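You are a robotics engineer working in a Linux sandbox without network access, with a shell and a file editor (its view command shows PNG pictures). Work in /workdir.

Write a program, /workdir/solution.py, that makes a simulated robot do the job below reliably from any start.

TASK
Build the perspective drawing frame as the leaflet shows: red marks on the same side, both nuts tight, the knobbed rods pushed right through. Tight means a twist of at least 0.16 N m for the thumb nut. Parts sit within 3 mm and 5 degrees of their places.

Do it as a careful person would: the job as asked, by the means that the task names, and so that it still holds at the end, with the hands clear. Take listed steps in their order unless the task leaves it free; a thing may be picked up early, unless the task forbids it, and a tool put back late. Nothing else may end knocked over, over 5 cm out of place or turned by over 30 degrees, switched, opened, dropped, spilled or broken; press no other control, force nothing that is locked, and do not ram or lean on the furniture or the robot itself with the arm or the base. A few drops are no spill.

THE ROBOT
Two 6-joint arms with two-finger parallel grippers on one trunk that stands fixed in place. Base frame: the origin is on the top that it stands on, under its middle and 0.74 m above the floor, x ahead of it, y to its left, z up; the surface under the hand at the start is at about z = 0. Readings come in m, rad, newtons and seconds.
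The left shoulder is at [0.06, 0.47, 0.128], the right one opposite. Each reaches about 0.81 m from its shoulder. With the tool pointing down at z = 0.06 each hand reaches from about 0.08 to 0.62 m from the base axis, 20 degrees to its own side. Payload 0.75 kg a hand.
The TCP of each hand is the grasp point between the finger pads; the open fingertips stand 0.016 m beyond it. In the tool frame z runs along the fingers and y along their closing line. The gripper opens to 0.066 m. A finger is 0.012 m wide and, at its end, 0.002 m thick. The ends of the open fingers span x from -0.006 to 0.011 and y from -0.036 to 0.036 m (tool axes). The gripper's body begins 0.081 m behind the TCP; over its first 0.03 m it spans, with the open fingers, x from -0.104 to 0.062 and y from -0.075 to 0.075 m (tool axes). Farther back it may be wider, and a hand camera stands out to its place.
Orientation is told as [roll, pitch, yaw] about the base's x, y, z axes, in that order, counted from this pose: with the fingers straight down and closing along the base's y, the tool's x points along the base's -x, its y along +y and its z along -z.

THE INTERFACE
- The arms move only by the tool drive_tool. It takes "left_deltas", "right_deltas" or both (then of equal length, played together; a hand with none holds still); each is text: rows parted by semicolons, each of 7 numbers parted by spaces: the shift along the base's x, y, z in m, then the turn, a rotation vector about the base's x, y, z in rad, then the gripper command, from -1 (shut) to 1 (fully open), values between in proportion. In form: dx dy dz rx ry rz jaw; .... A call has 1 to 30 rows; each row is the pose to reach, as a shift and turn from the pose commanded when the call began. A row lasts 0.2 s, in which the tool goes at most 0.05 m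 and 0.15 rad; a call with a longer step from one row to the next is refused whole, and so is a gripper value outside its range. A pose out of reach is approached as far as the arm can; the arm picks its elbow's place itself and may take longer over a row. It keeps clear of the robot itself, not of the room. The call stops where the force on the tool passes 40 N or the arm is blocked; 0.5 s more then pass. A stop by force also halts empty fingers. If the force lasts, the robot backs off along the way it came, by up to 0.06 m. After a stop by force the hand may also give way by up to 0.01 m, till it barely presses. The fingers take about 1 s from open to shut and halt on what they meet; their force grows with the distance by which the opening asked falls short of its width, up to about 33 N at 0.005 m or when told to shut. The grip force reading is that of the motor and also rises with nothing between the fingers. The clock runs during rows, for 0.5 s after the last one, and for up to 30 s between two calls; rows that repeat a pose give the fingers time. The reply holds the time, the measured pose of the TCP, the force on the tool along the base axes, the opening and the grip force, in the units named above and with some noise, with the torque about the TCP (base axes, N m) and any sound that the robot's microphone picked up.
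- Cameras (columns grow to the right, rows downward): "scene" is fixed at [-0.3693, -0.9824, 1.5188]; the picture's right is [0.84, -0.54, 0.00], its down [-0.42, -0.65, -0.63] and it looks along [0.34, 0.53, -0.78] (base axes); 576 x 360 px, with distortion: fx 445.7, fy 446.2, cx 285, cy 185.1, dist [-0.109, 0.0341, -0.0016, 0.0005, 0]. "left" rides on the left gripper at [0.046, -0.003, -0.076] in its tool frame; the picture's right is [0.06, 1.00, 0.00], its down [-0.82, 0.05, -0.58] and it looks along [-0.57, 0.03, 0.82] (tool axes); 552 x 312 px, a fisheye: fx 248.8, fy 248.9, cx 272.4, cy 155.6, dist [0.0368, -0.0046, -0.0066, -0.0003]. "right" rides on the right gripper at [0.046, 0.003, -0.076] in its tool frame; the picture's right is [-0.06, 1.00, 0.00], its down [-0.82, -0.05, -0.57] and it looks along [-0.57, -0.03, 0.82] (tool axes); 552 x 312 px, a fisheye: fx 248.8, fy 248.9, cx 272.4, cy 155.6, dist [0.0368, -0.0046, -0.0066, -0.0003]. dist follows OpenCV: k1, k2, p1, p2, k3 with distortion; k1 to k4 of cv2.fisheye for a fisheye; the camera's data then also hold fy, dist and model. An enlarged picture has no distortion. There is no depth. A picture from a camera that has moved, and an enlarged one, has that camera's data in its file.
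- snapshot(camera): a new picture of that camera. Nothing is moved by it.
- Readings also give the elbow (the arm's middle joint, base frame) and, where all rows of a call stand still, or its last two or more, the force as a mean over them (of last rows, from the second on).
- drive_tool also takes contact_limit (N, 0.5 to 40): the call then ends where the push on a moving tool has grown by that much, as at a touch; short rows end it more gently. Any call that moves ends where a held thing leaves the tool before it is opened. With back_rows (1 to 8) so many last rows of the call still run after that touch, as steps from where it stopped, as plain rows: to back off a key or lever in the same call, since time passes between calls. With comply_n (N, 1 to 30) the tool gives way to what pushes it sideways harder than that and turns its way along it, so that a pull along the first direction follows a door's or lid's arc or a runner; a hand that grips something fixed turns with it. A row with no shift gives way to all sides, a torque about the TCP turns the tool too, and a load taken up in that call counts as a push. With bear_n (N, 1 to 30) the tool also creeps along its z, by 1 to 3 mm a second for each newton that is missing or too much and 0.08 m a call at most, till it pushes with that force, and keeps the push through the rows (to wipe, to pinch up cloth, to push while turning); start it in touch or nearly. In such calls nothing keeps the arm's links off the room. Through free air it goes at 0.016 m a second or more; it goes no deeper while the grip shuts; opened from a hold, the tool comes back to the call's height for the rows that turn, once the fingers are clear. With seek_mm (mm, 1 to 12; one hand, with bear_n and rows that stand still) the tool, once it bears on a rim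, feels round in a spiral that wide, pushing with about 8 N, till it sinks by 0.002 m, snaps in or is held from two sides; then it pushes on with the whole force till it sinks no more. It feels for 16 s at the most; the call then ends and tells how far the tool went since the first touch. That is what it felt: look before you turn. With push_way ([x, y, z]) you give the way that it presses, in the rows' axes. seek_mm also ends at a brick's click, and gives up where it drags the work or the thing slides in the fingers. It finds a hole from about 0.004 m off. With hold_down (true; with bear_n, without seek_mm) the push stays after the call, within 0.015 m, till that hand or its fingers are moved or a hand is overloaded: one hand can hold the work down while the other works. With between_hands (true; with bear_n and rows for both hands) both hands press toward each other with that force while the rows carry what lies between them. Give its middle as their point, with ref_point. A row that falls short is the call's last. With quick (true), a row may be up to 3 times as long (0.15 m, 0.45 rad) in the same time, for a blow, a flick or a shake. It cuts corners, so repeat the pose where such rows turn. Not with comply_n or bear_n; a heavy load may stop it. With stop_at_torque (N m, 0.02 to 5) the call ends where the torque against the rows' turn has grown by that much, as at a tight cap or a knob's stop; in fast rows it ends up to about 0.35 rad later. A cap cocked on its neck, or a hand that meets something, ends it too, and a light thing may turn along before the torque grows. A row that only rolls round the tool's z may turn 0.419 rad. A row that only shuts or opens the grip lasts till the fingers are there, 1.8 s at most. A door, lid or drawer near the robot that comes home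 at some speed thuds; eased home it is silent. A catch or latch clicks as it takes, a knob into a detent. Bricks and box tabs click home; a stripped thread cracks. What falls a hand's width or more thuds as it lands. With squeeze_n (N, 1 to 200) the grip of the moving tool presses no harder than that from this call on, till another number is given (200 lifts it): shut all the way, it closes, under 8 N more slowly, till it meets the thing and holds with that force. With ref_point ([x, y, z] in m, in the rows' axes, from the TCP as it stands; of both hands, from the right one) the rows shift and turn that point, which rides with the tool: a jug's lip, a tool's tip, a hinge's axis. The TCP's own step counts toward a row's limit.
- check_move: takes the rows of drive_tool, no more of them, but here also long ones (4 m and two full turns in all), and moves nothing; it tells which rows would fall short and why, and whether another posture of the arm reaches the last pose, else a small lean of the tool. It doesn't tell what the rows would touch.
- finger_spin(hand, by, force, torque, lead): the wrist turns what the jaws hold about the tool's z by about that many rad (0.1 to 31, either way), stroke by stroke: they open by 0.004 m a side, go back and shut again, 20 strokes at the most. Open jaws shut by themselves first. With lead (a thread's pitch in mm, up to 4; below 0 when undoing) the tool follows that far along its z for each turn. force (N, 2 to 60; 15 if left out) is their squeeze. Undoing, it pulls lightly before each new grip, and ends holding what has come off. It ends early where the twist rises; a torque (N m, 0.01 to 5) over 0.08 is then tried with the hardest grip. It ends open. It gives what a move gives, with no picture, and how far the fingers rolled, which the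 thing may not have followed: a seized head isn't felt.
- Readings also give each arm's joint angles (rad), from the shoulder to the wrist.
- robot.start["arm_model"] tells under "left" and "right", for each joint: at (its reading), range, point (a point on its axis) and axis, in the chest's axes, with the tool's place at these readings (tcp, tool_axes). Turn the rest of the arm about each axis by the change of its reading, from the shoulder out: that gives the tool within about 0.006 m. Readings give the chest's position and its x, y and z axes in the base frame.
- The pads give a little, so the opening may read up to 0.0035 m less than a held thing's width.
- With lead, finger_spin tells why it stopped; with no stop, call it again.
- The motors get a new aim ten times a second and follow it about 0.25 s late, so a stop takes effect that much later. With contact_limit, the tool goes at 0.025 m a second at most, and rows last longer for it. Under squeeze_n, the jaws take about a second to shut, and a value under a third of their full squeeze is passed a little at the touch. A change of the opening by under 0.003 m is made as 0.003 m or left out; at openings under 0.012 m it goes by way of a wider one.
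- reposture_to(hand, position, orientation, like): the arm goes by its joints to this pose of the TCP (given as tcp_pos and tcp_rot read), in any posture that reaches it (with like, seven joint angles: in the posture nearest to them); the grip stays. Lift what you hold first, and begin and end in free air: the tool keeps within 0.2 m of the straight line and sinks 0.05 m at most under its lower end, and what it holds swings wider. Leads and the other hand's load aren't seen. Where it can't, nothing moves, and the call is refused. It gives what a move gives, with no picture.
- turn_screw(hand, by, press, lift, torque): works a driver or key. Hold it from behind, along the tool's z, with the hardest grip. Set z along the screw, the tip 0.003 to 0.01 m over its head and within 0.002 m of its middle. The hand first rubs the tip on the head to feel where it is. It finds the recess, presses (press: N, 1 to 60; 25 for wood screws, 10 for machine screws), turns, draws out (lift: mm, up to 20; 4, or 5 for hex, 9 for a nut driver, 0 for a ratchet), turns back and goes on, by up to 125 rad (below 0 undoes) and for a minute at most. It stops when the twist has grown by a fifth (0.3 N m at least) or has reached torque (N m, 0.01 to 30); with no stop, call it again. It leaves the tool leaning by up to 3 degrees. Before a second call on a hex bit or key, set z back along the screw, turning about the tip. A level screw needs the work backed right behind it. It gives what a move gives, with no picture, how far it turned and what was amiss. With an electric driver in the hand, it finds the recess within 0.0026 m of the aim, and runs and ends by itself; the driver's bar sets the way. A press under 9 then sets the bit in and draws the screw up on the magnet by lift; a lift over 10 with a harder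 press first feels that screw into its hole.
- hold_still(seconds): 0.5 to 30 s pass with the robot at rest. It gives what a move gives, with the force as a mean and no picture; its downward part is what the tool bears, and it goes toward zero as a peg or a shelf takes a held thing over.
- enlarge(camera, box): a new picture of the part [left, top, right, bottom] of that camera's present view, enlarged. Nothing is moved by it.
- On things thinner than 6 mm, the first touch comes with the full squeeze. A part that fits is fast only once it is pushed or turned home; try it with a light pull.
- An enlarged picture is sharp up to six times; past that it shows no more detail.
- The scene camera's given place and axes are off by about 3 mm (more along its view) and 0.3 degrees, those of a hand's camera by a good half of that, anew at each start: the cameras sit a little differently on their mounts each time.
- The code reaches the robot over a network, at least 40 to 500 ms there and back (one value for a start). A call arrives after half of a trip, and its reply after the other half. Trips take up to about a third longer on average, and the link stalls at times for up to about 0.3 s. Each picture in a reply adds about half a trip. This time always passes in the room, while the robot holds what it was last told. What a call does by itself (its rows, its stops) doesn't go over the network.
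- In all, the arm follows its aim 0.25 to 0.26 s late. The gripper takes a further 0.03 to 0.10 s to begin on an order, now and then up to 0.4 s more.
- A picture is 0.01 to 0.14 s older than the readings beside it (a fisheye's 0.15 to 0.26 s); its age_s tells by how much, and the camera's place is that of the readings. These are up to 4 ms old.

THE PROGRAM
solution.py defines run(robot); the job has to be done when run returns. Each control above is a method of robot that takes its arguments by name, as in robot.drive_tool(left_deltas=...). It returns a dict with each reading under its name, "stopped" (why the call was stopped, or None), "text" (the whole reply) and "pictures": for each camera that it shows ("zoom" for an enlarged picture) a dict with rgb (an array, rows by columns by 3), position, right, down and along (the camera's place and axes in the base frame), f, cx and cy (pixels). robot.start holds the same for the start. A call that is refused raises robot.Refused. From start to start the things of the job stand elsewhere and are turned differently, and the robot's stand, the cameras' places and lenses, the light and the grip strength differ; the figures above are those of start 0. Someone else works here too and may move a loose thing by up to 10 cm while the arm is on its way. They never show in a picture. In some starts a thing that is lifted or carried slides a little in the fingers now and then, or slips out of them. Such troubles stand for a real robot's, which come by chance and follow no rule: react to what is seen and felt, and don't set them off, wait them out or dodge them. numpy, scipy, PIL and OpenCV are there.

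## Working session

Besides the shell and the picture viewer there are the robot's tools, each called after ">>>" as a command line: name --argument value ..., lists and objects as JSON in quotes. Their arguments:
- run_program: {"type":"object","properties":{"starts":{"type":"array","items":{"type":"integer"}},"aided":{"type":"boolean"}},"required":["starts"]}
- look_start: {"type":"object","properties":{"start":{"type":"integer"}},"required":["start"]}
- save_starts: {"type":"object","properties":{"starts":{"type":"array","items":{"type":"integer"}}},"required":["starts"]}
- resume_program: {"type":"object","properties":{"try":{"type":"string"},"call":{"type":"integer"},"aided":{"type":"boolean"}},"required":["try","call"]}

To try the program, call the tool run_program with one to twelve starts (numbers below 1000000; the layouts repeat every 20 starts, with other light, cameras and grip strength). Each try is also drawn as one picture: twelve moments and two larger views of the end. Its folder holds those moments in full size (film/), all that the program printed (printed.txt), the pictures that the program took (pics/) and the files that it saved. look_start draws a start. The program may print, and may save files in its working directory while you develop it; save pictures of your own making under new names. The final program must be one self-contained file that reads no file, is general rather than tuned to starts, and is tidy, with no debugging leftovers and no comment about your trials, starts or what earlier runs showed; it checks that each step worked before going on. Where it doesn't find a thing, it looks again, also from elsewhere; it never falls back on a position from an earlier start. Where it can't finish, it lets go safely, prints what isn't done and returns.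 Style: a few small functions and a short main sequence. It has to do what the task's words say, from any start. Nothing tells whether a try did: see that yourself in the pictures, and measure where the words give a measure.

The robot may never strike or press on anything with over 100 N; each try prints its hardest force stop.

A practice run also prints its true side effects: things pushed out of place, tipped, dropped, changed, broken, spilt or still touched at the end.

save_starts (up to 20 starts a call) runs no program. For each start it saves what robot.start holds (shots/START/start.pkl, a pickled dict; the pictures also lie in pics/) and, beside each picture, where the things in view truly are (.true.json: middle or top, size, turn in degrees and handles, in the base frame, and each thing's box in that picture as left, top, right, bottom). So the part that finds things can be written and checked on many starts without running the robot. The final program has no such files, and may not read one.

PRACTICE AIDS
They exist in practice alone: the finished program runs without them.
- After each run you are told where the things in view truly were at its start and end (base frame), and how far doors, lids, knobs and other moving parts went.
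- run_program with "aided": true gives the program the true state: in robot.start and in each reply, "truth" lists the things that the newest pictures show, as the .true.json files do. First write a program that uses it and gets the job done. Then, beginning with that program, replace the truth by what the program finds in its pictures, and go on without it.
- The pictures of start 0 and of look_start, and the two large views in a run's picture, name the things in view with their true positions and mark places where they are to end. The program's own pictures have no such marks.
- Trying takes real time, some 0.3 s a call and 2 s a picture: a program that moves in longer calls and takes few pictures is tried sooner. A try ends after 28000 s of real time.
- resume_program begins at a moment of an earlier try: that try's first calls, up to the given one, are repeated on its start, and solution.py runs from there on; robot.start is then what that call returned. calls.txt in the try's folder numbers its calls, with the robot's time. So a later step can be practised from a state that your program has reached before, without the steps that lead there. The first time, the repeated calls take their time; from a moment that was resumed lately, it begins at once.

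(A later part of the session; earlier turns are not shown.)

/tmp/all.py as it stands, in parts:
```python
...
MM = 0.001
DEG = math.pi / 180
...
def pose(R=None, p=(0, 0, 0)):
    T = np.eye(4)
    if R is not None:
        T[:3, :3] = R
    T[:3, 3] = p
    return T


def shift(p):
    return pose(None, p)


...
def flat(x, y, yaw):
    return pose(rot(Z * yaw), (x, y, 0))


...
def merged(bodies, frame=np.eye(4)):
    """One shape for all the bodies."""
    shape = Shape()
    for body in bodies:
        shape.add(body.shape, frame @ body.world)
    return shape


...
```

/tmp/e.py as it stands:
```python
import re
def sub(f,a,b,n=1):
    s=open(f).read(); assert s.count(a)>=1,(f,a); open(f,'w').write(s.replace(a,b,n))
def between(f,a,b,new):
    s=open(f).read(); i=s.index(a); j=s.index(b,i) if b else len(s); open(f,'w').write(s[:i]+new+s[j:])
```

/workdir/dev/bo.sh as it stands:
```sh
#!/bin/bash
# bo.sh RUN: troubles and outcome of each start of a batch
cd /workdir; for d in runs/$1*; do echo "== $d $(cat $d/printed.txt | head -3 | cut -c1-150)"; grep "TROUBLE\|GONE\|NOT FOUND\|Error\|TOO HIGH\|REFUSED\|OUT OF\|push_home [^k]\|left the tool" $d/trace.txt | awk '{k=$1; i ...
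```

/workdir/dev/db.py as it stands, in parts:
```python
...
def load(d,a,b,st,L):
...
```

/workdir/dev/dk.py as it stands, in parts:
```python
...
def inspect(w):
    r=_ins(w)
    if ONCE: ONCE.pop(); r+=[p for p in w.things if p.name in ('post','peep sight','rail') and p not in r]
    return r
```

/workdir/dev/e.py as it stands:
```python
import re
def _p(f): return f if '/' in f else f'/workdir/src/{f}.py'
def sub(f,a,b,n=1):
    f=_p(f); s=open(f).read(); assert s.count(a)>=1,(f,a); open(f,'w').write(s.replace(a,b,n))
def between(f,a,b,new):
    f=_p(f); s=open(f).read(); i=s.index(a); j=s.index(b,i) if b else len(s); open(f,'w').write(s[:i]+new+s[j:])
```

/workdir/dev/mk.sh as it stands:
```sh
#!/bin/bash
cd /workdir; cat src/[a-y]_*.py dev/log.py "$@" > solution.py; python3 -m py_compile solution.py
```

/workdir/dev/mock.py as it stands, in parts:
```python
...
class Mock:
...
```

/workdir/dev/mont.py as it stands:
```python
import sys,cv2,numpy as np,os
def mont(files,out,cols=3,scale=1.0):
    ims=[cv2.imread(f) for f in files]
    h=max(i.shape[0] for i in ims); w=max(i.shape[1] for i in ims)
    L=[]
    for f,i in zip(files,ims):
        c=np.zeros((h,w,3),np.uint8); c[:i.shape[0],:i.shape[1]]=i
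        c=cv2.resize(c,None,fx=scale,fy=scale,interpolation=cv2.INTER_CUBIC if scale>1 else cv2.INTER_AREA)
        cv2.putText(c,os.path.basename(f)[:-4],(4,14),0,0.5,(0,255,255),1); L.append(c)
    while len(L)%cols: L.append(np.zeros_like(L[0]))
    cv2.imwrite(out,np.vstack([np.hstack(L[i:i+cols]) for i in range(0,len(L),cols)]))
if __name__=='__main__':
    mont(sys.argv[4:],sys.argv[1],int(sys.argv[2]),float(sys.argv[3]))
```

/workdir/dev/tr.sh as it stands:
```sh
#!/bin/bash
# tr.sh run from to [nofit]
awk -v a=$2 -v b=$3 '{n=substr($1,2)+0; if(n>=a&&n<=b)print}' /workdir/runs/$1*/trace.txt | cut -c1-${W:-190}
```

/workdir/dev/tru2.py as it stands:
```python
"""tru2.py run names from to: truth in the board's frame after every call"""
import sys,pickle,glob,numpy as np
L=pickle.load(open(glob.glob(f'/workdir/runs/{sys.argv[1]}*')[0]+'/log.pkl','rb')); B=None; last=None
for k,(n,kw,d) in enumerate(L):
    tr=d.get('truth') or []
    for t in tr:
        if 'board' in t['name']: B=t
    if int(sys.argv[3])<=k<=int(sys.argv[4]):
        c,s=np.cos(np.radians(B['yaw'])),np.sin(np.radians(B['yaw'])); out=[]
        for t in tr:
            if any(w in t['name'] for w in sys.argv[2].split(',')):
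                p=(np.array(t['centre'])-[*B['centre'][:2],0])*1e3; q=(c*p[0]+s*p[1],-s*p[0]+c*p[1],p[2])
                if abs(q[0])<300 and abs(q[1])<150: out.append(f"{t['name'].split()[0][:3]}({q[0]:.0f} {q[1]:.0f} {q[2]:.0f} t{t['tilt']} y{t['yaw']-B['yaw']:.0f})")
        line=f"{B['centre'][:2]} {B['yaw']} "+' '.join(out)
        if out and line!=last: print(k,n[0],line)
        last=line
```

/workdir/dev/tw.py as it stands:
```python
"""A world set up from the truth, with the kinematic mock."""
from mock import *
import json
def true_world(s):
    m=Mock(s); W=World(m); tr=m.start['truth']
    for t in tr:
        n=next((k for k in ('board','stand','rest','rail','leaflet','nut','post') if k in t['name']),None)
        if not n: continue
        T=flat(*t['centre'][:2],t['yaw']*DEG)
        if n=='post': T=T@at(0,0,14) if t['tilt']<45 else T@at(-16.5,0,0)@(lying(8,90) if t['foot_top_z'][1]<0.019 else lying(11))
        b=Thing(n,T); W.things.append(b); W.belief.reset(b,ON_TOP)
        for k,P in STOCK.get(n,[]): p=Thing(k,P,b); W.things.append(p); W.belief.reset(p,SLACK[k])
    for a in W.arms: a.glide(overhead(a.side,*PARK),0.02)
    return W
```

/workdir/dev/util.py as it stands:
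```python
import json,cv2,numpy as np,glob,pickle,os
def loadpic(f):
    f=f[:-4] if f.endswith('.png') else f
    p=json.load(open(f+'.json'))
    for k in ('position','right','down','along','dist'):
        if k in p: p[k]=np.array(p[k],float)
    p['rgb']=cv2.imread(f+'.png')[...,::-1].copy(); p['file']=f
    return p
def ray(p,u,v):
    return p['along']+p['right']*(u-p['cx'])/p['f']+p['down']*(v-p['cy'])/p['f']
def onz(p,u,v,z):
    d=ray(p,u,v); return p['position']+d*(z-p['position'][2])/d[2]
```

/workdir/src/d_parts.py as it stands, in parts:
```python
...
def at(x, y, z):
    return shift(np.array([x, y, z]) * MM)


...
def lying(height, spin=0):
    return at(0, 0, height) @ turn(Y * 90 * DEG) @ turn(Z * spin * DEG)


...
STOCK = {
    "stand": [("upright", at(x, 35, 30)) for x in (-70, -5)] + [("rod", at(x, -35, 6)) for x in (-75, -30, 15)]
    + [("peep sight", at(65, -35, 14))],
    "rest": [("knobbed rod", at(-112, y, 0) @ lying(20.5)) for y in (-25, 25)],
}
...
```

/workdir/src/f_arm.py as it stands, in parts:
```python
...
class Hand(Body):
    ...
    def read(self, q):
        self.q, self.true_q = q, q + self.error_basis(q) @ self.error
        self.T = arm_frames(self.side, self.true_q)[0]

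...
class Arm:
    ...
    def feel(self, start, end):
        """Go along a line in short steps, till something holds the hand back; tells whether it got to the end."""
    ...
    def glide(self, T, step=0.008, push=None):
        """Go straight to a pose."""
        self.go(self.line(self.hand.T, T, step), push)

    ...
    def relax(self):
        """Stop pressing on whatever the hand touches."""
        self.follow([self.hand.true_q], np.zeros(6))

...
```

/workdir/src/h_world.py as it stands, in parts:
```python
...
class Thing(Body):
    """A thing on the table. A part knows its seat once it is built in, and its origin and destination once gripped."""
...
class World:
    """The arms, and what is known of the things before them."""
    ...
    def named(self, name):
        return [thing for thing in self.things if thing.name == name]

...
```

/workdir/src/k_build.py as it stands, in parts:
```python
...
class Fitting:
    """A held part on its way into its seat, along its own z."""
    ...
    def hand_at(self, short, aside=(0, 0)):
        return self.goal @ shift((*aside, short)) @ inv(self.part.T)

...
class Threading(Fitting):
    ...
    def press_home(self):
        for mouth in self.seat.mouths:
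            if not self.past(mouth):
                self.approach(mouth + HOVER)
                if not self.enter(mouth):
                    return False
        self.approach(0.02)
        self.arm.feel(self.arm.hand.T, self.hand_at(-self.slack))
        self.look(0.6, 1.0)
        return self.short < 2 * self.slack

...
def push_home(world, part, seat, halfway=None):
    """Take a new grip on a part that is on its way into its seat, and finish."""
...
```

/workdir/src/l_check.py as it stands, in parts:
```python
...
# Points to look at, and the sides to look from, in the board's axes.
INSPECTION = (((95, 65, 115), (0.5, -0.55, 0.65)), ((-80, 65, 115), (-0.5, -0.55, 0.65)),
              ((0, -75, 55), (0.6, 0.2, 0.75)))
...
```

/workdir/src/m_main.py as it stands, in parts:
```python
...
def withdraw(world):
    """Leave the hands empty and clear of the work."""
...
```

>>> run_program --starts '[420,421,428,433]' --aided true

```text
start 420: the program ran to its end; ended at 1906 s after 870 calls; force stops 0; side effects: none; picture: runs/042_start420/film.png
truly, at the start (base frame, m): weighted base board middle [0.271, -0.028, 0.019], turned 1.0 degrees; drilled upright middle [0.37, 0.285, 0.09], turned -91.0 degrees; drilled upright middle [0.369, 0.22, 0.09], turned -91.0 degrees; plain grid rod middle [0.298, 0.289, 0.085], turned -91.0 degrees; plain grid rod middle [0.297, 0.244, 0.085], turned -91.0 degrees; plain grid rod middle [0.296, 0.199, 0.085], turned -91.0 degrees; sight post middle [0.213, 0.323, 0.031], turned -69.0 degrees; peep sight middle [0.297, 0.151, 0.043], turned -91.0 degrees; knobbed grid rod middle [0.34, -0.387, 0.02], turned 170.0 degrees; knobbed grid rod middle [0.389, -0.395, 0.02], turned 170.0 degrees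; head rail middle [0.145, -0.246, 0.008], turned 132.0 degrees; thumb nut middle [0.443, -0.135, 0.009], turned 166.0 degrees; thumb nut middle [0.472, -0.278, 0.009], turned -139.0 degrees; drilled stand middle [0.334, 0.215, 0.015], turned -91.0 degrees; notched rest middle [0.365, -0.388, 0.012], turned -99.0 degrees; leaflet middle [0.622, -0.15, 0.133], turned -95.0 degrees
truly, at the end (base frame, m): weighted base board middle [0.212, -0.036, 0.019], turned -102.0 degrees; drilled upright middle [0.257, -0.138, 0.097], turned -104.0 degrees; drilled upright middle [0.295, 0.04, 0.097], turned -104.0 degrees; plain grid rod middle [0.277, -0.091, 0.092], turned -102.0 degrees; plain grid rod middle [0.285, -0.052, 0.092], turned -132.0 degrees; plain grid rod middle [0.293, -0.012, 0.092], turned -129.0 degrees; sight post middle [0.138, -0.02, 0.042], turned -102.0 degrees; peep sight middle [0.139, -0.02, 0.085], turned -102.0 degrees; knobbed grid rod middle [0.275, -0.055, 0.076], turned 168.0 degrees; knobbed grid rod middle [0.274, -0.056, 0.116], turned 168.0 degrees; head rail middle [0.279, -0.051, 0.165], turned -102.0 degrees; thumb nut middle [0.295, 0.04, 0.181], turned 102.0 degrees; thumb nut middle [0.257, -0.138, 0.181], turned -55.0 degrees; notched rest middle [0.363, -0.387, 0.012], turned -99.0 degrees; drilled stand middle [0.333, 0.216, 0.015], turned -91.0 degrees
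A thumb nut is tightened with about 0.22 N m.
A thumb nut is tightened with about 0.25 N m.
The frame is built, and its parts are seen to be in their places.

start 421: the program ran to its end; ended at 1801 s after 884 calls; force stops 0; side effects: none; picture: runs/042_start421/film.png
truly, at the start (base frame, m): weighted base board middle [0.309, 0.025, 0.019], turned -92.0 degrees; drilled upright middle [0.291, 0.362, 0.09], turned -106.0 degrees; drilled upright middle [0.273, 0.299, 0.09], turned -106.0 degrees; plain grid rod middle [0.222, 0.384, 0.085], turned -106.0 degrees; plain grid rod middle [0.21, 0.341, 0.085], turned -106.0 degrees; plain grid rod middle [0.198, 0.297, 0.085], turned -106.0 degrees; sight post middle [0.371, 0.189, 0.031], turned 121.0 degrees; peep sight middle [0.187, 0.25, 0.043], turned -106.0 degrees; knobbed grid rod middle [0.221, -0.25, 0.02], turned 164.0 degrees; knobbed grid rod middle [0.269, -0.264, 0.02], turned 164.0 degrees; head rail middle [0.132, -0.128, 0.008], turned -95.0 degrees; thumb nut middle [0.346, -0.181, 0.009], turned 34.0 degrees; thumb nut middle [0.368, -0.232, 0.009], turned -156.0 degrees; drilled stand middle [0.238, 0.304, 0.015], turned -106.0 degrees; notched rest middle [0.246, -0.254, 0.012], turned -106.0 degrees; leaflet middle [0.583, 0.017, 0.133], turned -90.0 degrees
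truly, at the end (base frame, m): weighted base board middle [0.219, 0.028, 0.019], turned -90.0 degrees; drilled upright middle [0.284, -0.064, 0.097], turned -92.0 degrees; drilled upright middle [0.284, 0.119, 0.097], turned -93.0 degrees; plain grid rod middle [0.293, -0.013, 0.092], turned -113.0 degrees; plain grid rod middle [0.294, 0.067, 0.092], turned -92.0 degrees; plain grid rod middle [0.293, 0.027, 0.092], turned -88.0 degrees; sight post middle [0.144, 0.028, 0.042], turned 90.0 degrees; peep sight middle [0.144, 0.028, 0.085], turned 90.0 degrees; knobbed grid rod middle [0.284, 0.022, 0.116], turned 180.0 degrees; knobbed grid rod middle [0.284, 0.022, 0.076], turned 180.0 degrees; head rail middle [0.287, 0.027, 0.165], turned -90.0 degrees; thumb nut middle [0.284, -0.064, 0.181], turned 49.0 degrees; thumb nut middle [0.284, 0.119, 0.181], turned 127.0 degrees; drilled stand middle [0.237, 0.304, 0.015], turned -105.0 degrees; notched rest middle [0.243, -0.254, 0.012], turned -106.0 degrees
A thumb nut is tightened with about 0.23 N m.
A thumb nut is tightened with about 0.22 N m.
The frame is built, and its parts are seen to be in their places.

start 428: the program ran to its end; ended at 1896 s after 848 calls; force stops 0; side effects: none; picture: runs/042_start428/film.png
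truly, at the start (base frame, m): weighted base board middle [0.371, -0.044, 0.019], turned 10.0 degrees; drilled upright middle [0.404, 0.27, 0.09], turned -91.0 degrees; drilled upright middle [0.403, 0.205, 0.09], turned -91.0 degrees; plain grid rod middle [0.332, 0.274, 0.085], turned -91.0 degrees; plain grid rod middle [0.332, 0.229, 0.085], turned -91.0 degrees; plain grid rod middle [0.331, 0.184, 0.085], turned -91.0 degrees; sight post middle [0.182, 0.154, 0.031], turned -60.0 degrees; peep sight middle [0.332, 0.136, 0.043], turned -91.0 degrees; knobbed grid rod middle [0.315, -0.37, 0.02], turned 176.0 degrees; knobbed grid rod middle [0.365, -0.373, 0.02], turned 176.0 degrees; head rail middle [0.219, -0.334, 0.008], turned -79.0 degrees; thumb nut middle [0.477, -0.239, 0.009], turned -95.0 degrees; thumb nut middle [0.605, -0.367, 0.009], turned -73.0 degrees; drilled stand middle [0.368, 0.2, 0.015], turned -91.0 degrees; notched rest middle [0.34, -0.368, 0.012], turned -93.0 degrees; leaflet middle [0.651, -0.052, 0.133], turned -91.0 degrees
truly, at the end (base frame, m): weighted base board middle [0.184, -0.017, 0.019], turned -78.0 degrees; drilled upright middle [0.266, -0.093, 0.097], turned -79.0 degrees; drilled upright middle [0.229, 0.085, 0.097], turned -81.0 degrees; plain grid rod middle [0.265, -0.041, 0.092], turned -78.0 degrees; plain grid rod middle [0.257, -0.001, 0.092], turned -11.0 degrees; plain grid rod middle [0.249, 0.038, 0.092], turned -75.0 degrees; sight post middle [0.111, -0.033, 0.042], turned 102.0 degrees; peep sight middle [0.11, -0.033, 0.085], turned -77.0 degrees; knobbed grid rod middle [0.249, -0.009, 0.076], turned -168.0 degrees; knobbed grid rod middle [0.249, -0.009, 0.116], turned -168.0 degrees;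 head rail middle [0.251, -0.003, 0.165], turned -78.0 degrees; thumb nut middle [0.266, -0.093, 0.181], turned -62.0 degrees; thumb nut middle [0.229, 0.085, 0.181], turned 35.0 degrees; notched rest middle [0.34, -0.368, 0.012], turned -93.0 degrees; drilled stand middle [0.368, 0.2, 0.015], turned -91.0 degrees
A thumb nut is tightened with about 0.23 N m.
A thumb nut is tightened with about 0.22 N m.
The frame is built, and its parts are seen to be in their places.

start 433: the program ran to its end; ended at 1847 s after 819 calls; force stops 1, the hardest at 40 N; side effects: none; picture: runs/042_start433/film.png
truly, at the start (base frame, m): weighted base board middle [0.27, 0.011, 0.019], turned 172.0 degrees; drilled upright middle [0.336, 0.346, 0.09], turned -108.0 degrees; drilled upright middle [0.316, 0.284, 0.09], turned -108.0 degrees; plain grid rod middle [0.268, 0.371, 0.085], turned -108.0 degrees; plain grid rod middle [0.254, 0.328, 0.085], turned -108.0 degrees; plain grid rod middle [0.241, 0.285, 0.085], turned -108.0 degrees; sight post middle [0.402, 0.378, 0.031], turned 137.0 degrees; peep sight middle [0.228, 0.238, 0.043], turned -108.0 degrees; knobbed grid rod middle [0.292, -0.264, 0.02], turned 178.0 degrees; knobbed grid rod middle [0.342, -0.265, 0.02], turned 178.0 degrees; head rail middle [0.122, -0.273, 0.008], turned 22.0 degrees; thumb nut middle [0.381, -0.138, 0.009], turned -91.0 degrees; thumb nut middle [0.436, -0.232, 0.009], turned 177.0 degrees; notched rest middle [0.317, -0.262, 0.012], turned -92.0 degrees; drilled stand middle [0.281, 0.29, 0.015], turned -108.0 degrees; leaflet middle [0.555, 0.032, 0.133], turned -83.0 degrees
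truly, at the end (base frame, m): weighted base board middle [0.219, 0.051, 0.019], turned -94.0 degrees; drilled upright middle [0.279, -0.043, 0.097], turned -94.0 degrees; drilled upright middle [0.29, 0.138, 0.097], turned -96.0 degrees; plain grid rod middle [0.297, 0.087, 0.092], turned -90.0 degrees; plain grid rod middle [0.294, 0.047, 0.092], turned -90.0 degrees; plain grid rod middle [0.292, 0.007, 0.092], turned 18.0 degrees; sight post middle [0.145, 0.056, 0.042], turned -93.0 degrees; peep sight middle [0.145, 0.056, 0.085], turned -93.0 degrees; knobbed grid rod middle [0.284, 0.043, 0.116], turned 176.0 degrees; knobbed grid rod middle [0.284, 0.042, 0.076], turned 176.0 degrees; head rail middle [0.288, 0.048, 0.165], turned -93.0 degrees; thumb nut middle [0.29, 0.138, 0.181], turned -158.0 degrees; thumb nut middle [0.279, -0.043, 0.181], turned -144.0 degrees; drilled stand middle [0.28, 0.291, 0.015], turned -108.0 degrees; notched rest middle [0.316, -0.262, 0.012], turned -92.0 degrees
A thumb nut is tightened with about 0.22 N m.
A thumb nut is tightened with about 0.20 N m.
The frame is built, and its parts are seen to be in their places.
```

```bash
cd /workdir; dev/bo.sh 042; for d in runs/042*; do echo $d; grep "SHORTED\|INSPECT\|push_home\|tighten" $d/trace.txt | sed 's/upr([^)]*) //g;s/rod([^)]*) //g;s/nut([^)]*) //g' | cut -c1-170; done
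```

```text
== runs/042_start420 A thumb nut is tightened with about 0.22 N m.
A thumb nut is tightened with about 0.25 N m.
The frame is built, and its parts are seen to be in their places.
[272 783s] TROUBLE in install the rail does not go into its seat
[788 1714s] push_home peep sight
[802 1744s] push_home post
[814 1762s] push_home rail
== runs/042_start421 A thumb nut is tightened with about 0.23 N m.
A thumb nut is tightened with about 0.22 N m.
The frame is built, and its parts are seen to be in their places.
[325 775s] TROUBLE in fetch the nut is not where it was
[353 825s] stays -> nut GONE
[836 1685s] push_home peep sight
[849 1713s] push_home post
[861 1731s] push_home rail
== runs/042_start428 A thumb nut is tightened with about 0.23 N m.
A thumb nut is tightened with about 0.22 N m.
The frame is built, and its parts are seen to be in their places.
[321 840s] tighten -> -0.01 height 5.1 TOO HIGH
[796 1740s] push_home peep sight
[809 1766s] push_home post
[823 1803s] push_home rail
== runs/042_start433 A thumb nut is tightened with about 0.22 N m.
A thumb nut is tightened with about 0.20 N m.
The frame is built, and its parts are seen to be in their places.
[92 283s] TROUBLE in push_board the board is not where it was
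[119 333s] stays -> board GONE
[266 681s] TROUBLE in fetch the rail is not where it was
[769 1721s] push_home peep sight
[784 1754s] push_home post
[797 1776s] push_home rail
runs/042_start420
[400 1046s] tighten -> 0.22 height 0.7 
[519 1322s] tighten -> 0.25 height 0.7 
[575 1394s] push_home knobbed rod
[629 1456s] SHORTED 0.005981575149642786
[722 1566s] SHORTED 0.004577445571985407
[788 1714s] inspect -> INSPECT pee(-0.2 -0.1 0.4) kno(0.9 0.2 -0.4) kno(1.5 0.1 -0.3) rai(1.1 0.2 0.0) pos(0.1 -0.1 -0.0)
[788 1714s] push_home peep sight
[802 1744s] push_home post
[814 1762s] push_home rail
[838 1830s] inspect -> INSPECT pee(-0.2 0.2 0.1) kno(4.9 0.1 -0.3) kno(1.4 -0.0 -0.2) rai(0.5 0.4 -0.1) pos(-0.1 -0.1 -0.3)
[838 1830s] push_home knobbed rod
[868 1897s] inspect -> INSPECT pee(-0.3 0.2 0.1) kno(0.1 0.3 -0.1) kno(1.6 0.0 -0.2) rai(0.6 0.5 -0.1) pos(-0.1 -0.1 -0.1)
runs/042_start421
[319 752s] tighten -> 0.23 height 0.7 
[481 1182s] tighten -> 0.22 height 0.8 
[536 1250s] push_home knobbed rod
[620 1350s] SHORTED 0.004930077886382543
[678 1419s] push_home knobbed rod
[743 1496s] SHORTED 0.004894827032177183
[805 1640s] inspect -> INSPECT pee(-0.2 -0.2 0.1) kno(2.8 0.5 -0.2) kno(2.2 0.3 -0.1) rai(0.7 -0.6 0.1) pos(0.1 0.1 -0.1)
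[805 1640s] push_home knobbed rod
[820 1665s] push_home knobbed rod
[836 1685s] push_home peep sight
[849 1713s] push_home post
[861 1731s] push_home rail
[883 1793s] inspect -> INSPECT pee(0.2 -0.1 0.2) kno(0.4 0.1 -0.1) kno(0.0 0.3 -0.1) rai(0.2 -0.5 0.0) pos(-0.0 -0.1 -0.2)
runs/042_start428
[321 840s] tighten -> -0.01 height 5.1 TOO HIGH
[388 978s] tighten -> 0.23 height 0.9 
[502 1276s] tighten -> 0.22 height 0.7 
[619 1425s] SHORTED 0.0031553545253056223
[691 1513s] SHORTED 0.004341720813659854
[761 1685s] inspect -> INSPECT pee(0.1 0.0 0.0) kno(2.0 0.3 -0.1) kno(3.3 0.3 -0.3) rai(0.5 -0.7 0.1) pos(0.8 0.4 0.3)
[761 1685s] push_home knobbed rod
[777 1713s] push_home knobbed rod
[796 1740s] push_home peep sight
[809 1766s] push_home post
[823 1803s] push_home rail
[847 1890s] inspect -> INSPECT pee(-0.0 -0.2 0.1) kno(-0.4 0.1 -0.1) kno(-0.2 -0.1 -0.1) rai(0.1 -0.6 0.0) pos(0.4 -0.1 0.1)
runs/042_start433
[428 1048s] tighten -> 0.22 height 0.7 
[548 1344s] tighten -> 0.20 height 0.7 
[622 1448s] SHORTED 0.0030681759882659494
[690 1538s] SHORTED 0.004830642065826901
[752 1693s] inspect -> INSPECT pee(-0.2 -0.3 0.3) kno(2.5 0.5 -0.2) kno(0.3 0.6 0.0) rai(-0.7 0.0 0.1) pos(-0.1 -0.2 -0.3)
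[752 1693s] push_home knobbed rod
[769 1721s] push_home peep sight
[784 1754s] push_home post
[797 1776s] push_home rail
[818 1839s] inspect -> INSPECT pee(-0.1 -0.3 0.1) kno(0.2 -0.1 -0.1) kno(0.3 0.5 0.0) rai(-0.5 0.1 -0.1) pos(-0.1 0.3 -0.1)
```

```bash
cd /workdir/dev; for a in "420 775 870" "421 795 884" "428 750 848" "433 742 819"; do set -- $a; echo $1; python3 tru2.py 042_start$1 knobbed $2 $3 | awk '{k=$0; sub(/^[0-9]+ [a-z] /,"",k); if(k!=l)print; l=k}' | sed 's/ t[0-9.]* y[-0-9]*//g' | head -12; done; W=170 ./tr.sh 042_start420 778 788 | grep -v "upright\| rod 0\|nut\|peep\|post" | grep "knobbed\|board"; grep "fit@78[0-9] knob\|fit@83[0-9] knob" ../runs/042_start420/trace.txt | cut -c1-120
```

```text
420
775 d [0.212, -0.036] -102.0 kno(11 66 76) kno(7 65 116)
823 d [0.212, -0.036] -102.0 kno(11 65 77) kno(7 64 117)
824 d [0.212, -0.036] -102.0 kno(11 66 77) kno(7 65 117)
826 d [0.212, -0.036] -102.0 kno(11 66 77) kno(6 66 117)
827 d [0.212, -0.036] -102.0 kno(11 65 76) kno(7 65 116)
845 d [0.212, -0.036] -102.0 kno(11 65 76) kno(7 65 116)
846 d [0.212, -0.036] -102.0 kno(11 66 77) kno(7 65 116)
847 d [0.212, -0.036] -102.0 kno(10 65 76) kno(7 65 116)
848 d [0.212, -0.036] -102.0 kno(9 65 77) kno(7 65 116)
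849 d [0.212, -0.036] -102.0 kno(7 65 77) kno(7 65 116)
850 d [0.212, -0.036] -102.0 kno(6 65 77) kno(7 65 116)
851 d [0.212, -0.036] -102.0 kno(5 66 76) kno(7 65 116)
421
795 e [0.219, 0.028] -90.0 kno(8 66 116) kno(8 65 76)
811 d [0.219, 0.028] -90.0 kno(8 65 116) kno(8 65 76)
812 d [0.219, 0.028] -90.0 kno(7 65 117) kno(8 65 76)
813 d [0.219, 0.028] -90.0 kno(6 66 117) kno(8 66 76)
814 d [0.219, 0.028] -90.0 kno(6 66 117) kno(8 66 77)
815 d [0.219, 0.028] -90.0 kno(6 66 117) kno(8 66 77)
817 d [0.219, 0.028] -90.0 kno(6 66 117) kno(8 66 77)
818 d [0.219, 0.028] -90.0 kno(6 66 116) kno(8 65 76)
826 d [0.219, 0.028] -90.0 kno(6 65 116) kno(8 65 76)
827 d [0.219, 0.028] -90.0 kno(6 65 116) kno(7 65 77)
828 d [0.219, 0.028] -90.0 kno(6 65 116) kno(6 66 77)
829 d [0.219, 0.028] -90.0 kno(6 66 116) kno(6 66 77)
428
750 e [0.184, -0.017] -78.0 kno(8 65 76) kno(9 66 116)
768 d [0.184, -0.017] -78.0 kno(8 65 76) kno(9 66 116)
769 d [0.184, -0.017] -78.0 kno(7 65 77) kno(9 66 116)
770 d [0.184, -0.017] -78.0 kno(5 65 77) kno(9 66 116)
771 d [0.184, -0.017] -78.0 kno(5 65 77) kno(9 66 116)
775 d [0.184, -0.017] -78.0 kno(5 65 76) kno(9 66 116)
785 d [0.184, -0.017] -78.0 kno(5 65 76) kno(9 65 116)
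786 d [0.184, -0.017] -78.0 kno(5 65 76) kno(8 66 117)
787 d [0.184, -0.017] -78.0 kno(5 65 76) kno(8 65 117)
788 d [0.184, -0.017] -78.0 kno(5 65 76) kno(6 65 117)
789 d [0.184, -0.017] -78.0 kno(5 65 76) kno(6 65 117)
790 d [0.184, -0.017] -78.0 kno(5 65 76) kno(5 65 117)
433
742 e [0.219, 0.051] -94.0 kno(6 66 116) kno(4 66 76)
759 d [0.219, 0.051] -94.0 kno(6 66 117) kno(4 66 76)
760 d [0.219, 0.051] -94.0 kno(5 66 117) kno(4 66 76)
761 d [0.219, 0.051] -94.0 kno(4 65 117) kno(4 66 76)
762 d [0.219, 0.051] -94.0 kno(3 65 116) kno(4 66 76)
763 d [0.219, 0.051] -94.0 kno(3 65 116) kno(4 66 76)
764 d [0.219, 0.051] -94.0 kno(3 66 116) kno(4 66 76)
765 e [0.219, 0.051] -94.0 kno(3 66 117) kno(4 66 76)
766 d [0.219, 0.051] -94.0 kno(3 65 117) kno(4 66 77)
767 d [0.219, 0.051] -94.0 kno(3 65 116) kno(4 66 76)
803 d [0.219, 0.051] -94.0 kno(4 64 117) kno(4 65 77)
804 d [0.219, 0.051] -94.0 kno(3 65 116) kno(4 65 76)
[781 1685s]    fit@781 board 0.95x267 moved (0.7 -2.8 -2.3)(-0.4 -0.0 -0.3) 
[784 1698s]    fit@784 board 0.99x256 moved (1.4 -1.0 1.5)(-0.2 -0.1 0.3) 
[788 1714s]    fit@788 board 0.84x164 moved (1.3 0.9 1.1)(0.1 -0.2 -0.0) 
[781 1685s]    fit@781 knobbed rod 0.83x88 moved (1.1 3.5 -0.0)(0.0 -0.0 -0.0) 
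[781 1685s]    fit@781 knobbed rod 0.76x91 moved (-0.2 -0.8 0.0)(0.0 -0.0 -0.1) 
[784 1698s]    fit@784 knobbed rod 0.47x73 moved (-0.1 0.1 -0.1)(-0.0 0.0 0.0) REJECTED
[784 1698s]    fit@784 knobbed rod 0.81x75 moved (0.1 0.0 0.0)(0.0 0.0 -0.0) 
[788 1714s]    fit@788 knobbed rod 0.69x13 moved (-0.0 0.0 -0.0)(-0.0 0.0 0.0) 
[788 1714s]    fit@788 knobbed rod 0.00x0 moved (0.0 0.0 0.0)(0.0 0.0 0.0) REJECTED
[831 1801s]    fit@831 knobbed rod 0.80x89 moved (-1.0 -3.9 0.0)(-0.0 0.0 -0.0) 
[831 1801s]    fit@831 knobbed rod 0.81x90 moved (-0.1 -0.0 0.0)(0.0 -0.0 -0.1) 
[834 1814s]    fit@834 knobbed rod 0.61x67 moved (-0.1 -0.0 -0.0)(-0.0 0.0 0.0) 
[834 1814s]    fit@834 knobbed rod 0.77x74 moved (-0.0 -0.0 0.0)(-0.0 0.0 0.0) 
[838 1830s]    fit@838 knobbed rod 0.85x13 moved (0.0 -0.0 0.0)(-0.0 -0.0 -0.0) 
[838 1830s]    fit@838 knobbed rod 0.00x0 moved (0.0 0.0 0.0)(0.0 0.0 0.0) REJECTED
```

```bash
cd /workdir; cat dev/ov.sh; python3 - <<'E'
import cv2,numpy as np
ims=[cv2.imread(f'/workdir/runs/042_start420/o{k:04d}.jpg') for k in (781,831)]
print([i.shape for i in ims]); cv2.imwrite('/workdir/v/a.png',np.hstack(ims))
E
grep -n "^\[6[23][0-9]" runs/042_start420/trace.txt | sed -n '/SHORTED/,+12p' | cut -c1-150
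```

```text
#!/bin/bash
# ov.sh run cols scale calls...  (nearest overlay at or after each call)
d=$(ls -d /workdir/runs/$1* | head -1); c=$2; s=$3; shift 3; F=()
for n in "$@"; do f=$(ls $d/o*.jpg | awk -F/ -v n=$n '{k=substr($NF,2,4)+0; if(k>=n){print; exit}}'); [ -n "$f" ] && F+=($f); done
python3 /workdir/dev/mont.py /workdir/v/a.png $c $s "${F[@]}"
[(552, 552, 3), (552, 552, 3)]
961:[629 1456s] SHORTED 0.005981575149642786
962:[630 1457s]    r n1 to (249.5 -167.6 85.5) miss (-0.0 -0.2 0.0)(0.1 -0.1 0.2) F(0.5 -3.4 0.9) op 14.3 push 
963:[631 1458s]    r n4 to (248.2 -173.6 85.5) miss (0.4 1.1 0.4)(0.3 -0.0 0.1) F(1.5 4.0 -1.0) op 14.3 sag(2 -1 -2 -7 -16 14) 
964:[632 1460s]    r n1 to (248.6 -172.5 85.9) miss (-0.3 -0.1 -0.2)(0.3 0.4 -0.5) F(2.3 1.5 -0.1) op 14.3 push 
965:[634 1463s]    r n8 to (241.0 -208.6 127.1) miss (0.7 -1.0 2.1)(0.3 0.2 -1.0) F(3.1 2.7 -0.2) op 32.4 sag(2 -2 0 -2 -12 -1) 
966:[635 1463s]    fit@635 board 0.99x257 moved (-0.4 -0.2 -0.3)(-0.0 0.0 -0.1) 
967:[635 1463s]    fit@635 knobbed rod 0.78x34 moved (-1.0 -4.6 -0.4)(0.1 -0.0 0.0) 
968:[635 1463s] install -> done
969:[636 1464s] install ===== knobbed rod
970:[636 1464s] fetch knobbed rod (381.4 -422.8 20.8) yaw 82.0 z (-0.2 -1.0 -0.0) by right tilt -45 w 15 cost 2.3 cpu 291
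971:[637 1471s]    r n29 to (359.6 -547.1 68.9) miss (-2.9 2.1 -1.7)(0.5 0.5 -0.0) F(-3.7 3.6 1.2) op 32.4 sag(-0 -0 -2 6 -3 -2) 
972:[638 1471s]    fit@638 rest 0.63x170 moved (-0.7 1.4 0.5)(0.2 0.0 -0.2) 
973:[638 1471s]    fit@638 knobbed rod 0.75x73 moved (0.4 0.9 0.2)(-0.0 -0.0 -0.0) 
```

View /workdir/v/a.png

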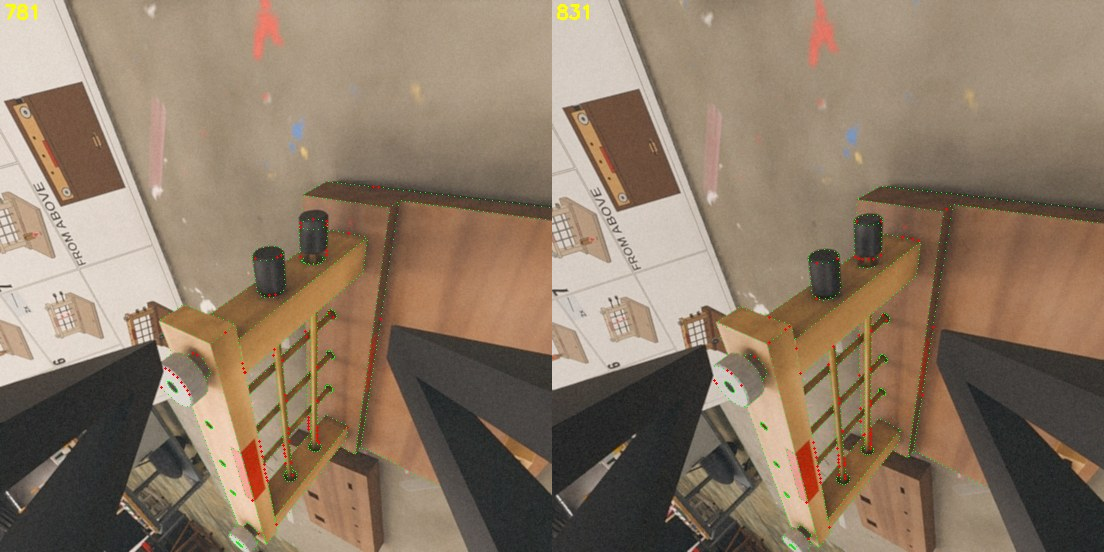

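```bash
cd /workdir; cat dev/rs.py; ls runs/042_start4*/state0[678]*; cat > /tmp/t5.py <<'E'
exec(open('/workdir/dev/e.py').read())
sub('l_check','(((95, 65, 115), (0.5, -0.55, 0.65))','(((100, 65, 110), (0.12, -0.7, 0.7))')
sub('k_build','self.arm.feel(self.arm.hand.T, self.hand_at(-self.slack))','self.arm.feel(self.arm.hand.T, self.hand_at(-2 * self.slack))')
E
python3 /tmp/t5.py
cat > dev/dl.py <<'E'

# ---- dev: draw the knobbed rods out a little, inspect, compare with the truth
def true_x():
    B=None; K={}
    for n,kw,d in ST['L'].log:
        tr=d.get('truth') or []
        for t in tr:
            if 'board' in t['name']: B=t
            if 'knobbed' in t['name']: K[t['centre'][2]>0.1]=t
    c,s=np.cos(np.radians(B['yaw'])),np.sin(np.radians(B['yaw']))
    return [round((c*(K[k]['centre'][0]-B['centre'][0])+s*(K[k]['centre'][1]-B['centre'][1]))*1e3-5,1) for k in (False,True)]
def resumed(w):
    rng=np.random.default_rng(int(ST['L'].start['time'])); rods=sorted(w.named('knobbed rod'),key=lambda p:p.T[2,3])
    for n in range(4):
        strays=inspect(w); print('measured',[round((p.T[0,3]-p.seat.pose[0,3])*1e3,1) for p in rods],'true',true_x(),[p.name for p in strays])
        if n==3: break
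        for p in rods:
            d=rng.choice([0,2,3,4,5,7])*MM; _f=Fitting.finish
            def fin(f):
                if d: f.arm.relax(); f.arm.glide(shift(f.axis*d)@f.arm.hand.T,0.002)
                _f(f)
            Fitting.finish=fin
            try: push_home(w,p,p.seat)
            finally: Fitting.finish=_f
            print('   drawn',d,'confirm',round((p.T[0,3]-p.seat.pose[0,3])*1e3,1))
    withdraw(w)
E
```

```text
"""rs.py run:state ... [scripts]: build a solution that resumes at those states"""
import sys,glob,subprocess,os
os.chdir('/workdir'); S={}
for a in sys.argv[1:]:
    if ':' in a:
        run,n=a.split(':'); d=glob.glob(f'runs/{run}*')[0]
        t=[float(l.split()[1]) for l in open(d+'/calls.txt') if l.split()[0]==n][0]; S[t]=open(f'{d}/state{int(n):04d}.b64').read(); print(os.path.basename(d),n,t)
open('/tmp/state.py','w').write(f'STATE={S!r}\n')
subprocess.run(['dev/mk.sh','dev/trace.py','/tmp/state.py']+[a for a in sys.argv[1:] if ':' not in a])
runs/042_start420/state0636.b64
runs/042_start420/state0729.b64
runs/042_start420/state0755.b64
runs/042_start420/state0778.b64
runs/042_start421/state0627.b64
runs/042_start421/state0750.b64
runs/042_start421/state0773.b64
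runs/042_start421/state0796.b64
runs/042_start428/state0626.b64
runs/042_start428/state0698.b64
runs/042_start428/state0728.b64
runs/042_start428/state0751.b64
runs/042_start433/state0629.b64
runs/042_start433/state0697.b64
runs/042_start433/state0722.b64
runs/042_start433/state0743.b64
```

```bash
cd /workdir; python3 dev/rs.py 042_start420:778 042_start428:751 042_start421:796 042_start433:743 dev/dl.py
```

```text
042_start420 778 1672.5
042_start428 751 1642.1
042_start421 796 1599.8
042_start433 743 1652.7
```

>>> resume_program --try "042_start420" --call 778 --aided true

```text
start 420: the program ran to its end; ended at 2002 s after 157 calls; force stops 0; side effects: none; picture: runs/043_start420/film.png
truly, at the start (base frame, m): weighted base board middle [0.271, -0.028, 0.019], turned 1.0 degrees; drilled upright middle [0.37, 0.285, 0.09], turned -91.0 degrees; drilled upright middle [0.369, 0.22, 0.09], turned -91.0 degrees; plain grid rod middle [0.298, 0.289, 0.085], turned -91.0 degrees; plain grid rod middle [0.297, 0.244, 0.085], turned -91.0 degrees; plain grid rod middle [0.296, 0.199, 0.085], turned -91.0 degrees; sight post middle [0.213, 0.323, 0.031], turned -69.0 degrees; peep sight middle [0.297, 0.151, 0.043], turned -91.0 degrees; knobbed grid rod middle [0.34, -0.387, 0.02], turned 170.0 degrees; knobbed grid rod middle [0.389, -0.395, 0.02], turned 170.0 degrees; head rail middle [0.145, -0.246, 0.008], turned 132.0 degrees; thumb nut middle [0.443, -0.135, 0.009], turned 166.0 degrees; thumb nut middle [0.472, -0.278, 0.009], turned -139.0 degrees; drilled stand middle [0.334, 0.215, 0.015], turned -91.0 degrees; notched rest middle [0.365, -0.388, 0.012], turned -99.0 degrees; leaflet middle [0.622, -0.15, 0.133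], turned -95.0 degrees
truly, at the end (base frame, m): weighted base board middle [0.212, -0.036, 0.019], turned -102.0 degrees; drilled upright middle [0.257, -0.138, 0.097], turned -104.0 degrees; drilled upright middle [0.295, 0.04, 0.097], turned -105.0 degrees; plain grid rod middle [0.277, -0.091, 0.092], turned -102.0 degrees; plain grid rod middle [0.285, -0.051, 0.092], turned -132.0 degrees; plain grid rod middle [0.294, -0.012, 0.092], turned -129.0 degrees; sight post middle [0.138, -0.02, 0.042], turned -102.0 degrees; peep sight middle [0.138, -0.019, 0.085], turned -102.0 degrees; knobbed grid rod middle [0.274, -0.057, 0.076], turned 168.0 degrees; knobbed grid rod middle [0.274, -0.057, 0.116], turned 168.0 degrees; head rail middle [0.28, -0.051, 0.165], turned -102.0 degrees; thumb nut middle [0.295, 0.04, 0.181], turned 102.0 degrees; thumb nut middle [0.257, -0.138, 0.181], turned -55.0 degrees; notched rest middle [0.363, -0.387, 0.012], turned -99.0 degrees; drilled stand middle [0.333, 0.216, 0.015], turned -91.0 degrees
measured [np.float64(5.9), np.float64(1.9)] true [np.float64(5.6), np.float64(1.7)] ['knobbed rod', 'knobbed rod']
   drawn 0.004 confirm 1.1
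   drawn 0.007 confirm 2.8
measured [np.float64(1.3), np.float64(6.6)] true [np.float64(1.7), np.float64(6.8)] ['knobbed rod']
   drawn 0.002 confirm -0.1
   drawn 0.005 confirm 3.1
measured [np.float64(0.2), np.float64(4.0)] true [np.float64(0.7), np.float64(3.6)] ['knobbed rod']
   drawn 0.004 confirm 2.0
   drawn 0.002 confirm 2.6
measured [np.float64(2.6), np.float64(3.3)] true [np.float64(2.7), np.float64(2.7)] ['knobbed rod', 'knobbed rod']
```

>>> resume_program --try "042_start428" --call 751 --aided true

```text
start 428: the program ran to its end; ended at 1971 s after 156 calls; force stops 0; side effects: none; picture: runs/044_start428/film.png
truly, at the start (base frame, m): weighted base board middle [0.371, -0.044, 0.019], turned 10.0 degrees; drilled upright middle [0.404, 0.27, 0.09], turned -91.0 degrees; drilled upright middle [0.403, 0.205, 0.09], turned -91.0 degrees; plain grid rod middle [0.332, 0.274, 0.085], turned -91.0 degrees; plain grid rod middle [0.332, 0.229, 0.085], turned -91.0 degrees; plain grid rod middle [0.331, 0.184, 0.085], turned -91.0 degrees; sight post middle [0.182, 0.154, 0.031], turned -60.0 degrees; peep sight middle [0.332, 0.136, 0.043], turned -91.0 degrees; knobbed grid rod middle [0.315, -0.37, 0.02], turned 176.0 degrees; knobbed grid rod middle [0.365, -0.373, 0.02], turned 176.0 degrees; head rail middle [0.219, -0.334, 0.008], turned -79.0 degrees; thumb nut middle [0.477, -0.239, 0.009], turned -95.0 degrees; thumb nut middle [0.605, -0.367, 0.009], turned -73.0 degrees; drilled stand middle [0.368, 0.2, 0.015], turned -91.0 degrees; notched rest middle [0.34, -0.368, 0.012], turned -93.0 degrees; leaflet middle [0.651, -0.052, 0.133], turned -91.0 degrees
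truly, at the end (base frame, m): weighted base board middle [0.184, -0.017, 0.019], turned -78.0 degrees; drilled upright middle [0.267, -0.092, 0.097], turned -79.0 degrees; drilled upright middle [0.229, 0.085, 0.097], turned -81.0 degrees; plain grid rod middle [0.265, -0.041, 0.092], turned -78.0 degrees; plain grid rod middle [0.257, -0.001, 0.092], turned -11.0 degrees; plain grid rod middle [0.249, 0.038, 0.092], turned -75.0 degrees; sight post middle [0.111, -0.033, 0.042], turned 102.0 degrees; peep sight middle [0.111, -0.033, 0.085], turned -78.0 degrees; knobbed grid rod middle [0.249, -0.01, 0.076], turned -168.0 degrees; knobbed grid rod middle [0.25, -0.011, 0.116], turned -168.0 degrees; head rail middle [0.251, -0.003, 0.165], turned -78.0 degrees; thumb nut middle [0.267, -0.092, 0.181], turned -62.0 degrees; thumb nut middle [0.229, 0.085, 0.181], turned 35.0 degrees; notched rest middle [0.34, -0.368, 0.012], turned -93.0 degrees; drilled stand middle [0.368, 0.2, 0.015], turned -91.0 degrees
measured [np.float64(2.4), np.float64(3.7)] true [np.float64(2.6), np.float64(3.8)] ['knobbed rod', 'knobbed rod']
   drawn 0.002 confirm 1.5
   drawn 0.005 confirm 3.9
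measured [np.float64(1.7), np.float64(4.8)] true [np.float64(1.7), np.float64(4.8)] ['knobbed rod']
   drawn 0.004 confirm 3.2
   drawn 0.005 confirm 4.2
measured [np.float64(4.0), np.float64(4.8)] true [np.float64(3.8), np.float64(4.6)] ['knobbed rod', 'knobbed rod']
   drawn 0.003 confirm 1.7
   drawn 0.004 confirm 2.9
measured [np.float64(1.8), np.float64(3.2)] true [np.float64(1.7), np.float64(2.9)] ['knobbed rod', 'knobbed rod']
```

```bash
cd /workdir/dev; cat > syn.py <<'E'
"""Synthetic layouts: each thing from some real layout, jittered, without overlaps."""
import json,numpy as np,copy
from base import *
NAMES=('board','stand','rest','rail','leaflet','nut','post')
def items(s):
    tr=json.load(open(f'/workdir/shots/{s}/pics/000_scene.true.json'))['things']; out=[]
    for t in tr:
        n=next((k for k in NAMES if k in t['name']),None)
        if n: out.append((n,t))
    return out
def T_of(n,t):
    T=flat(*t['centre'][:2],t['yaw']*DEG)
    if n=='post': T=T@at(0,0,14) if t['tilt']<45 else T@at(-16.5,0,0)@(lying(8,90) if t['foot_top_z'][1]<0.019 else lying(11))
    return T
def body(n,t):
    b=Thing(n,T_of(n,t)); return merged([b]+[Thing(k,P,b) for k,P in STOCK.get(n,[])])
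def foot(n,t):
    import cv2
    return cv2.convexHull((body(n,t).skin[:,:2]*1e3).astype(np.float32))
def gap2(a,b):
    import cv2
    if cv2.intersectConvexConvex(a,b)[0]>0: return -1
    return min(min(-cv2.pointPolygonTest(p,tuple(map(float,v[0])),True) for v in q) for p,q in ((a,b),(b,a)))
REAL=[items(s) for s in range(20)]
TRUNK=[(np.array(c)+r*np.c_[np.cos(np.arange(16)*np.pi/8),np.sin(np.arange(16)*np.pi/8)]).astype(np.float32)[:,None] for c,r in (((0,0),53),((60,470),108),((60,-470),108))]
def layout(seed):
    rng=np.random.default_rng(seed)
    while True:
        out,feet=[],[]
        for n in ('board','leaflet','stand','rest','rail','nut','nut','post'):
            for _ in range(60):
                c=[t for k,t in REAL[rng.integers(20)] if k==n]
                if not c: continue
                t=copy.deepcopy(c[rng.integers(len(c))]); t['centre'][0]+=rng.normal()*0.012; t['centre'][1]+=rng.normal()*0.015
                t['yaw']+=rng.normal()*{'board':8,'leaflet':1,'stand':5,'rest':4}.get(n,30); f=foot(n,t)
                if all(gap2(f,g)>(GAP_BIG if {n,k}<={'board','leaflet','stand','rest','rail'} else GAP_SMALL) for g,(k,_) in zip(feet,out)) and all(gap2(f,g)>10 for g in TRUNK): out.append((n,t)); feet.append(f); break
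            else: break
        else: return [t for _,t in out]
GAP_BIG,GAP_SMALL=18,25
if __name__=='__main__':
    import collections; G=collections.defaultdict(list)
    for L in REAL:
        F=[foot(*i) for i in L]
        for i in range(len(L)):
            G[L[i][0],'trunk'].append(min(gap2(F[i],g) for g in TRUNK))
            for j in range(i): G[tuple(sorted((L[i][0],L[j][0])))].append(gap2(F[i],F[j]))
    print({'-'.join(k):np.round(sorted(v)[:3]).astype(int).tolist() for k,v in G.items() if min(v)<60})
    for n in NAMES:
        A=np.array([[*t['centre'][:2],t['yaw']/1e3] for L in REAL for k,t in L if k==n])*1e3; print(n,A.min(0),A.max(0))
    print(sorted(t['yaw'] for L in REAL for k,t in L if k=='board'))
E
python3 syn.py
```

```text
{'board-trunk': [18, 30, 34], 'board-post': [32, 37, 54], 'rail-trunk': [-1, 7, 20], 'board-rail': [38, 39, 49], 'board-nut': [22, 26, 26], 'nut-nut': [32, 39, 41], 'stand-trunk': [28, 36, 41], 'board-stand': [26, 30, 33], 'post-stand': [21, 24, 25], 'rest-trunk': [58, 58, 97], 'board-rest': [20, 31, 44], 'rail-rest': [19, 36, 41], 'nut-rest': [22, 24, 25], 'board-leaflet': [32, 40, 46], 'leaflet-post': [28, 35, 37], 'leaflet-nut': [23, 30, 31], 'leaflet-stand': [34, 48, 54], 'leaflet-rest': [59, 67, 77]}
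board [ 171. -127. -173.] [384.  87. 177.]
stand [ 217.  175. -127.] [427. 365. -55.]
rest [ 205. -398. -112.] [ 439. -214.  -65.]
rail [  36. -334. -140.] [ 285. -128.  135.]
leaflet [ 489. -150.  -95.] [656. 153. -83.]
nut [ 328. -466. -167.] [605.  78. 177.]
post [ 145.  -83. -177.] [511. 476. 161.]
[-173.0, -104.0, -97.0, -94.0, -92.0, -91.0, -90.0, -89.0, -82.0, -81.0, -28.0, -13.0, -5.0, 1.0, 11.0, 21.0, 92.0, 103.0, 172.0, 177.0]
```

```bash
cd /workdir/dev; sed -i 's/^GAP_BIG,GAP_SMALL=.*/GAP_BIG,GAP_SMALL=21,22/' syn.py; python3 - <<'E'
s=open('tw.py').read()
s=s.replace("m=Mock(s); W=World(m); tr=m.start['truth']","m=Mock(s%20); W=World(m); tr=m.start['truth']\n    if s>=100:\n        import syn; tr=syn.layout(s)")
open('tw.py','w').write(s)
E
(OMP_NUM_THREADS=1 python3 p1.py $(seq 100 2 158) > /tmp/sa.txt 2>&1 &); OMP_NUM_THREADS=1 python3 p1.py $(seq 101 2 159) > /tmp/sb.txt 2>&1; sleep 1
```

```text
Still running in the background as job /tmp/bash_jobs.1000/7747a29d2b08 (pid 2525).
```

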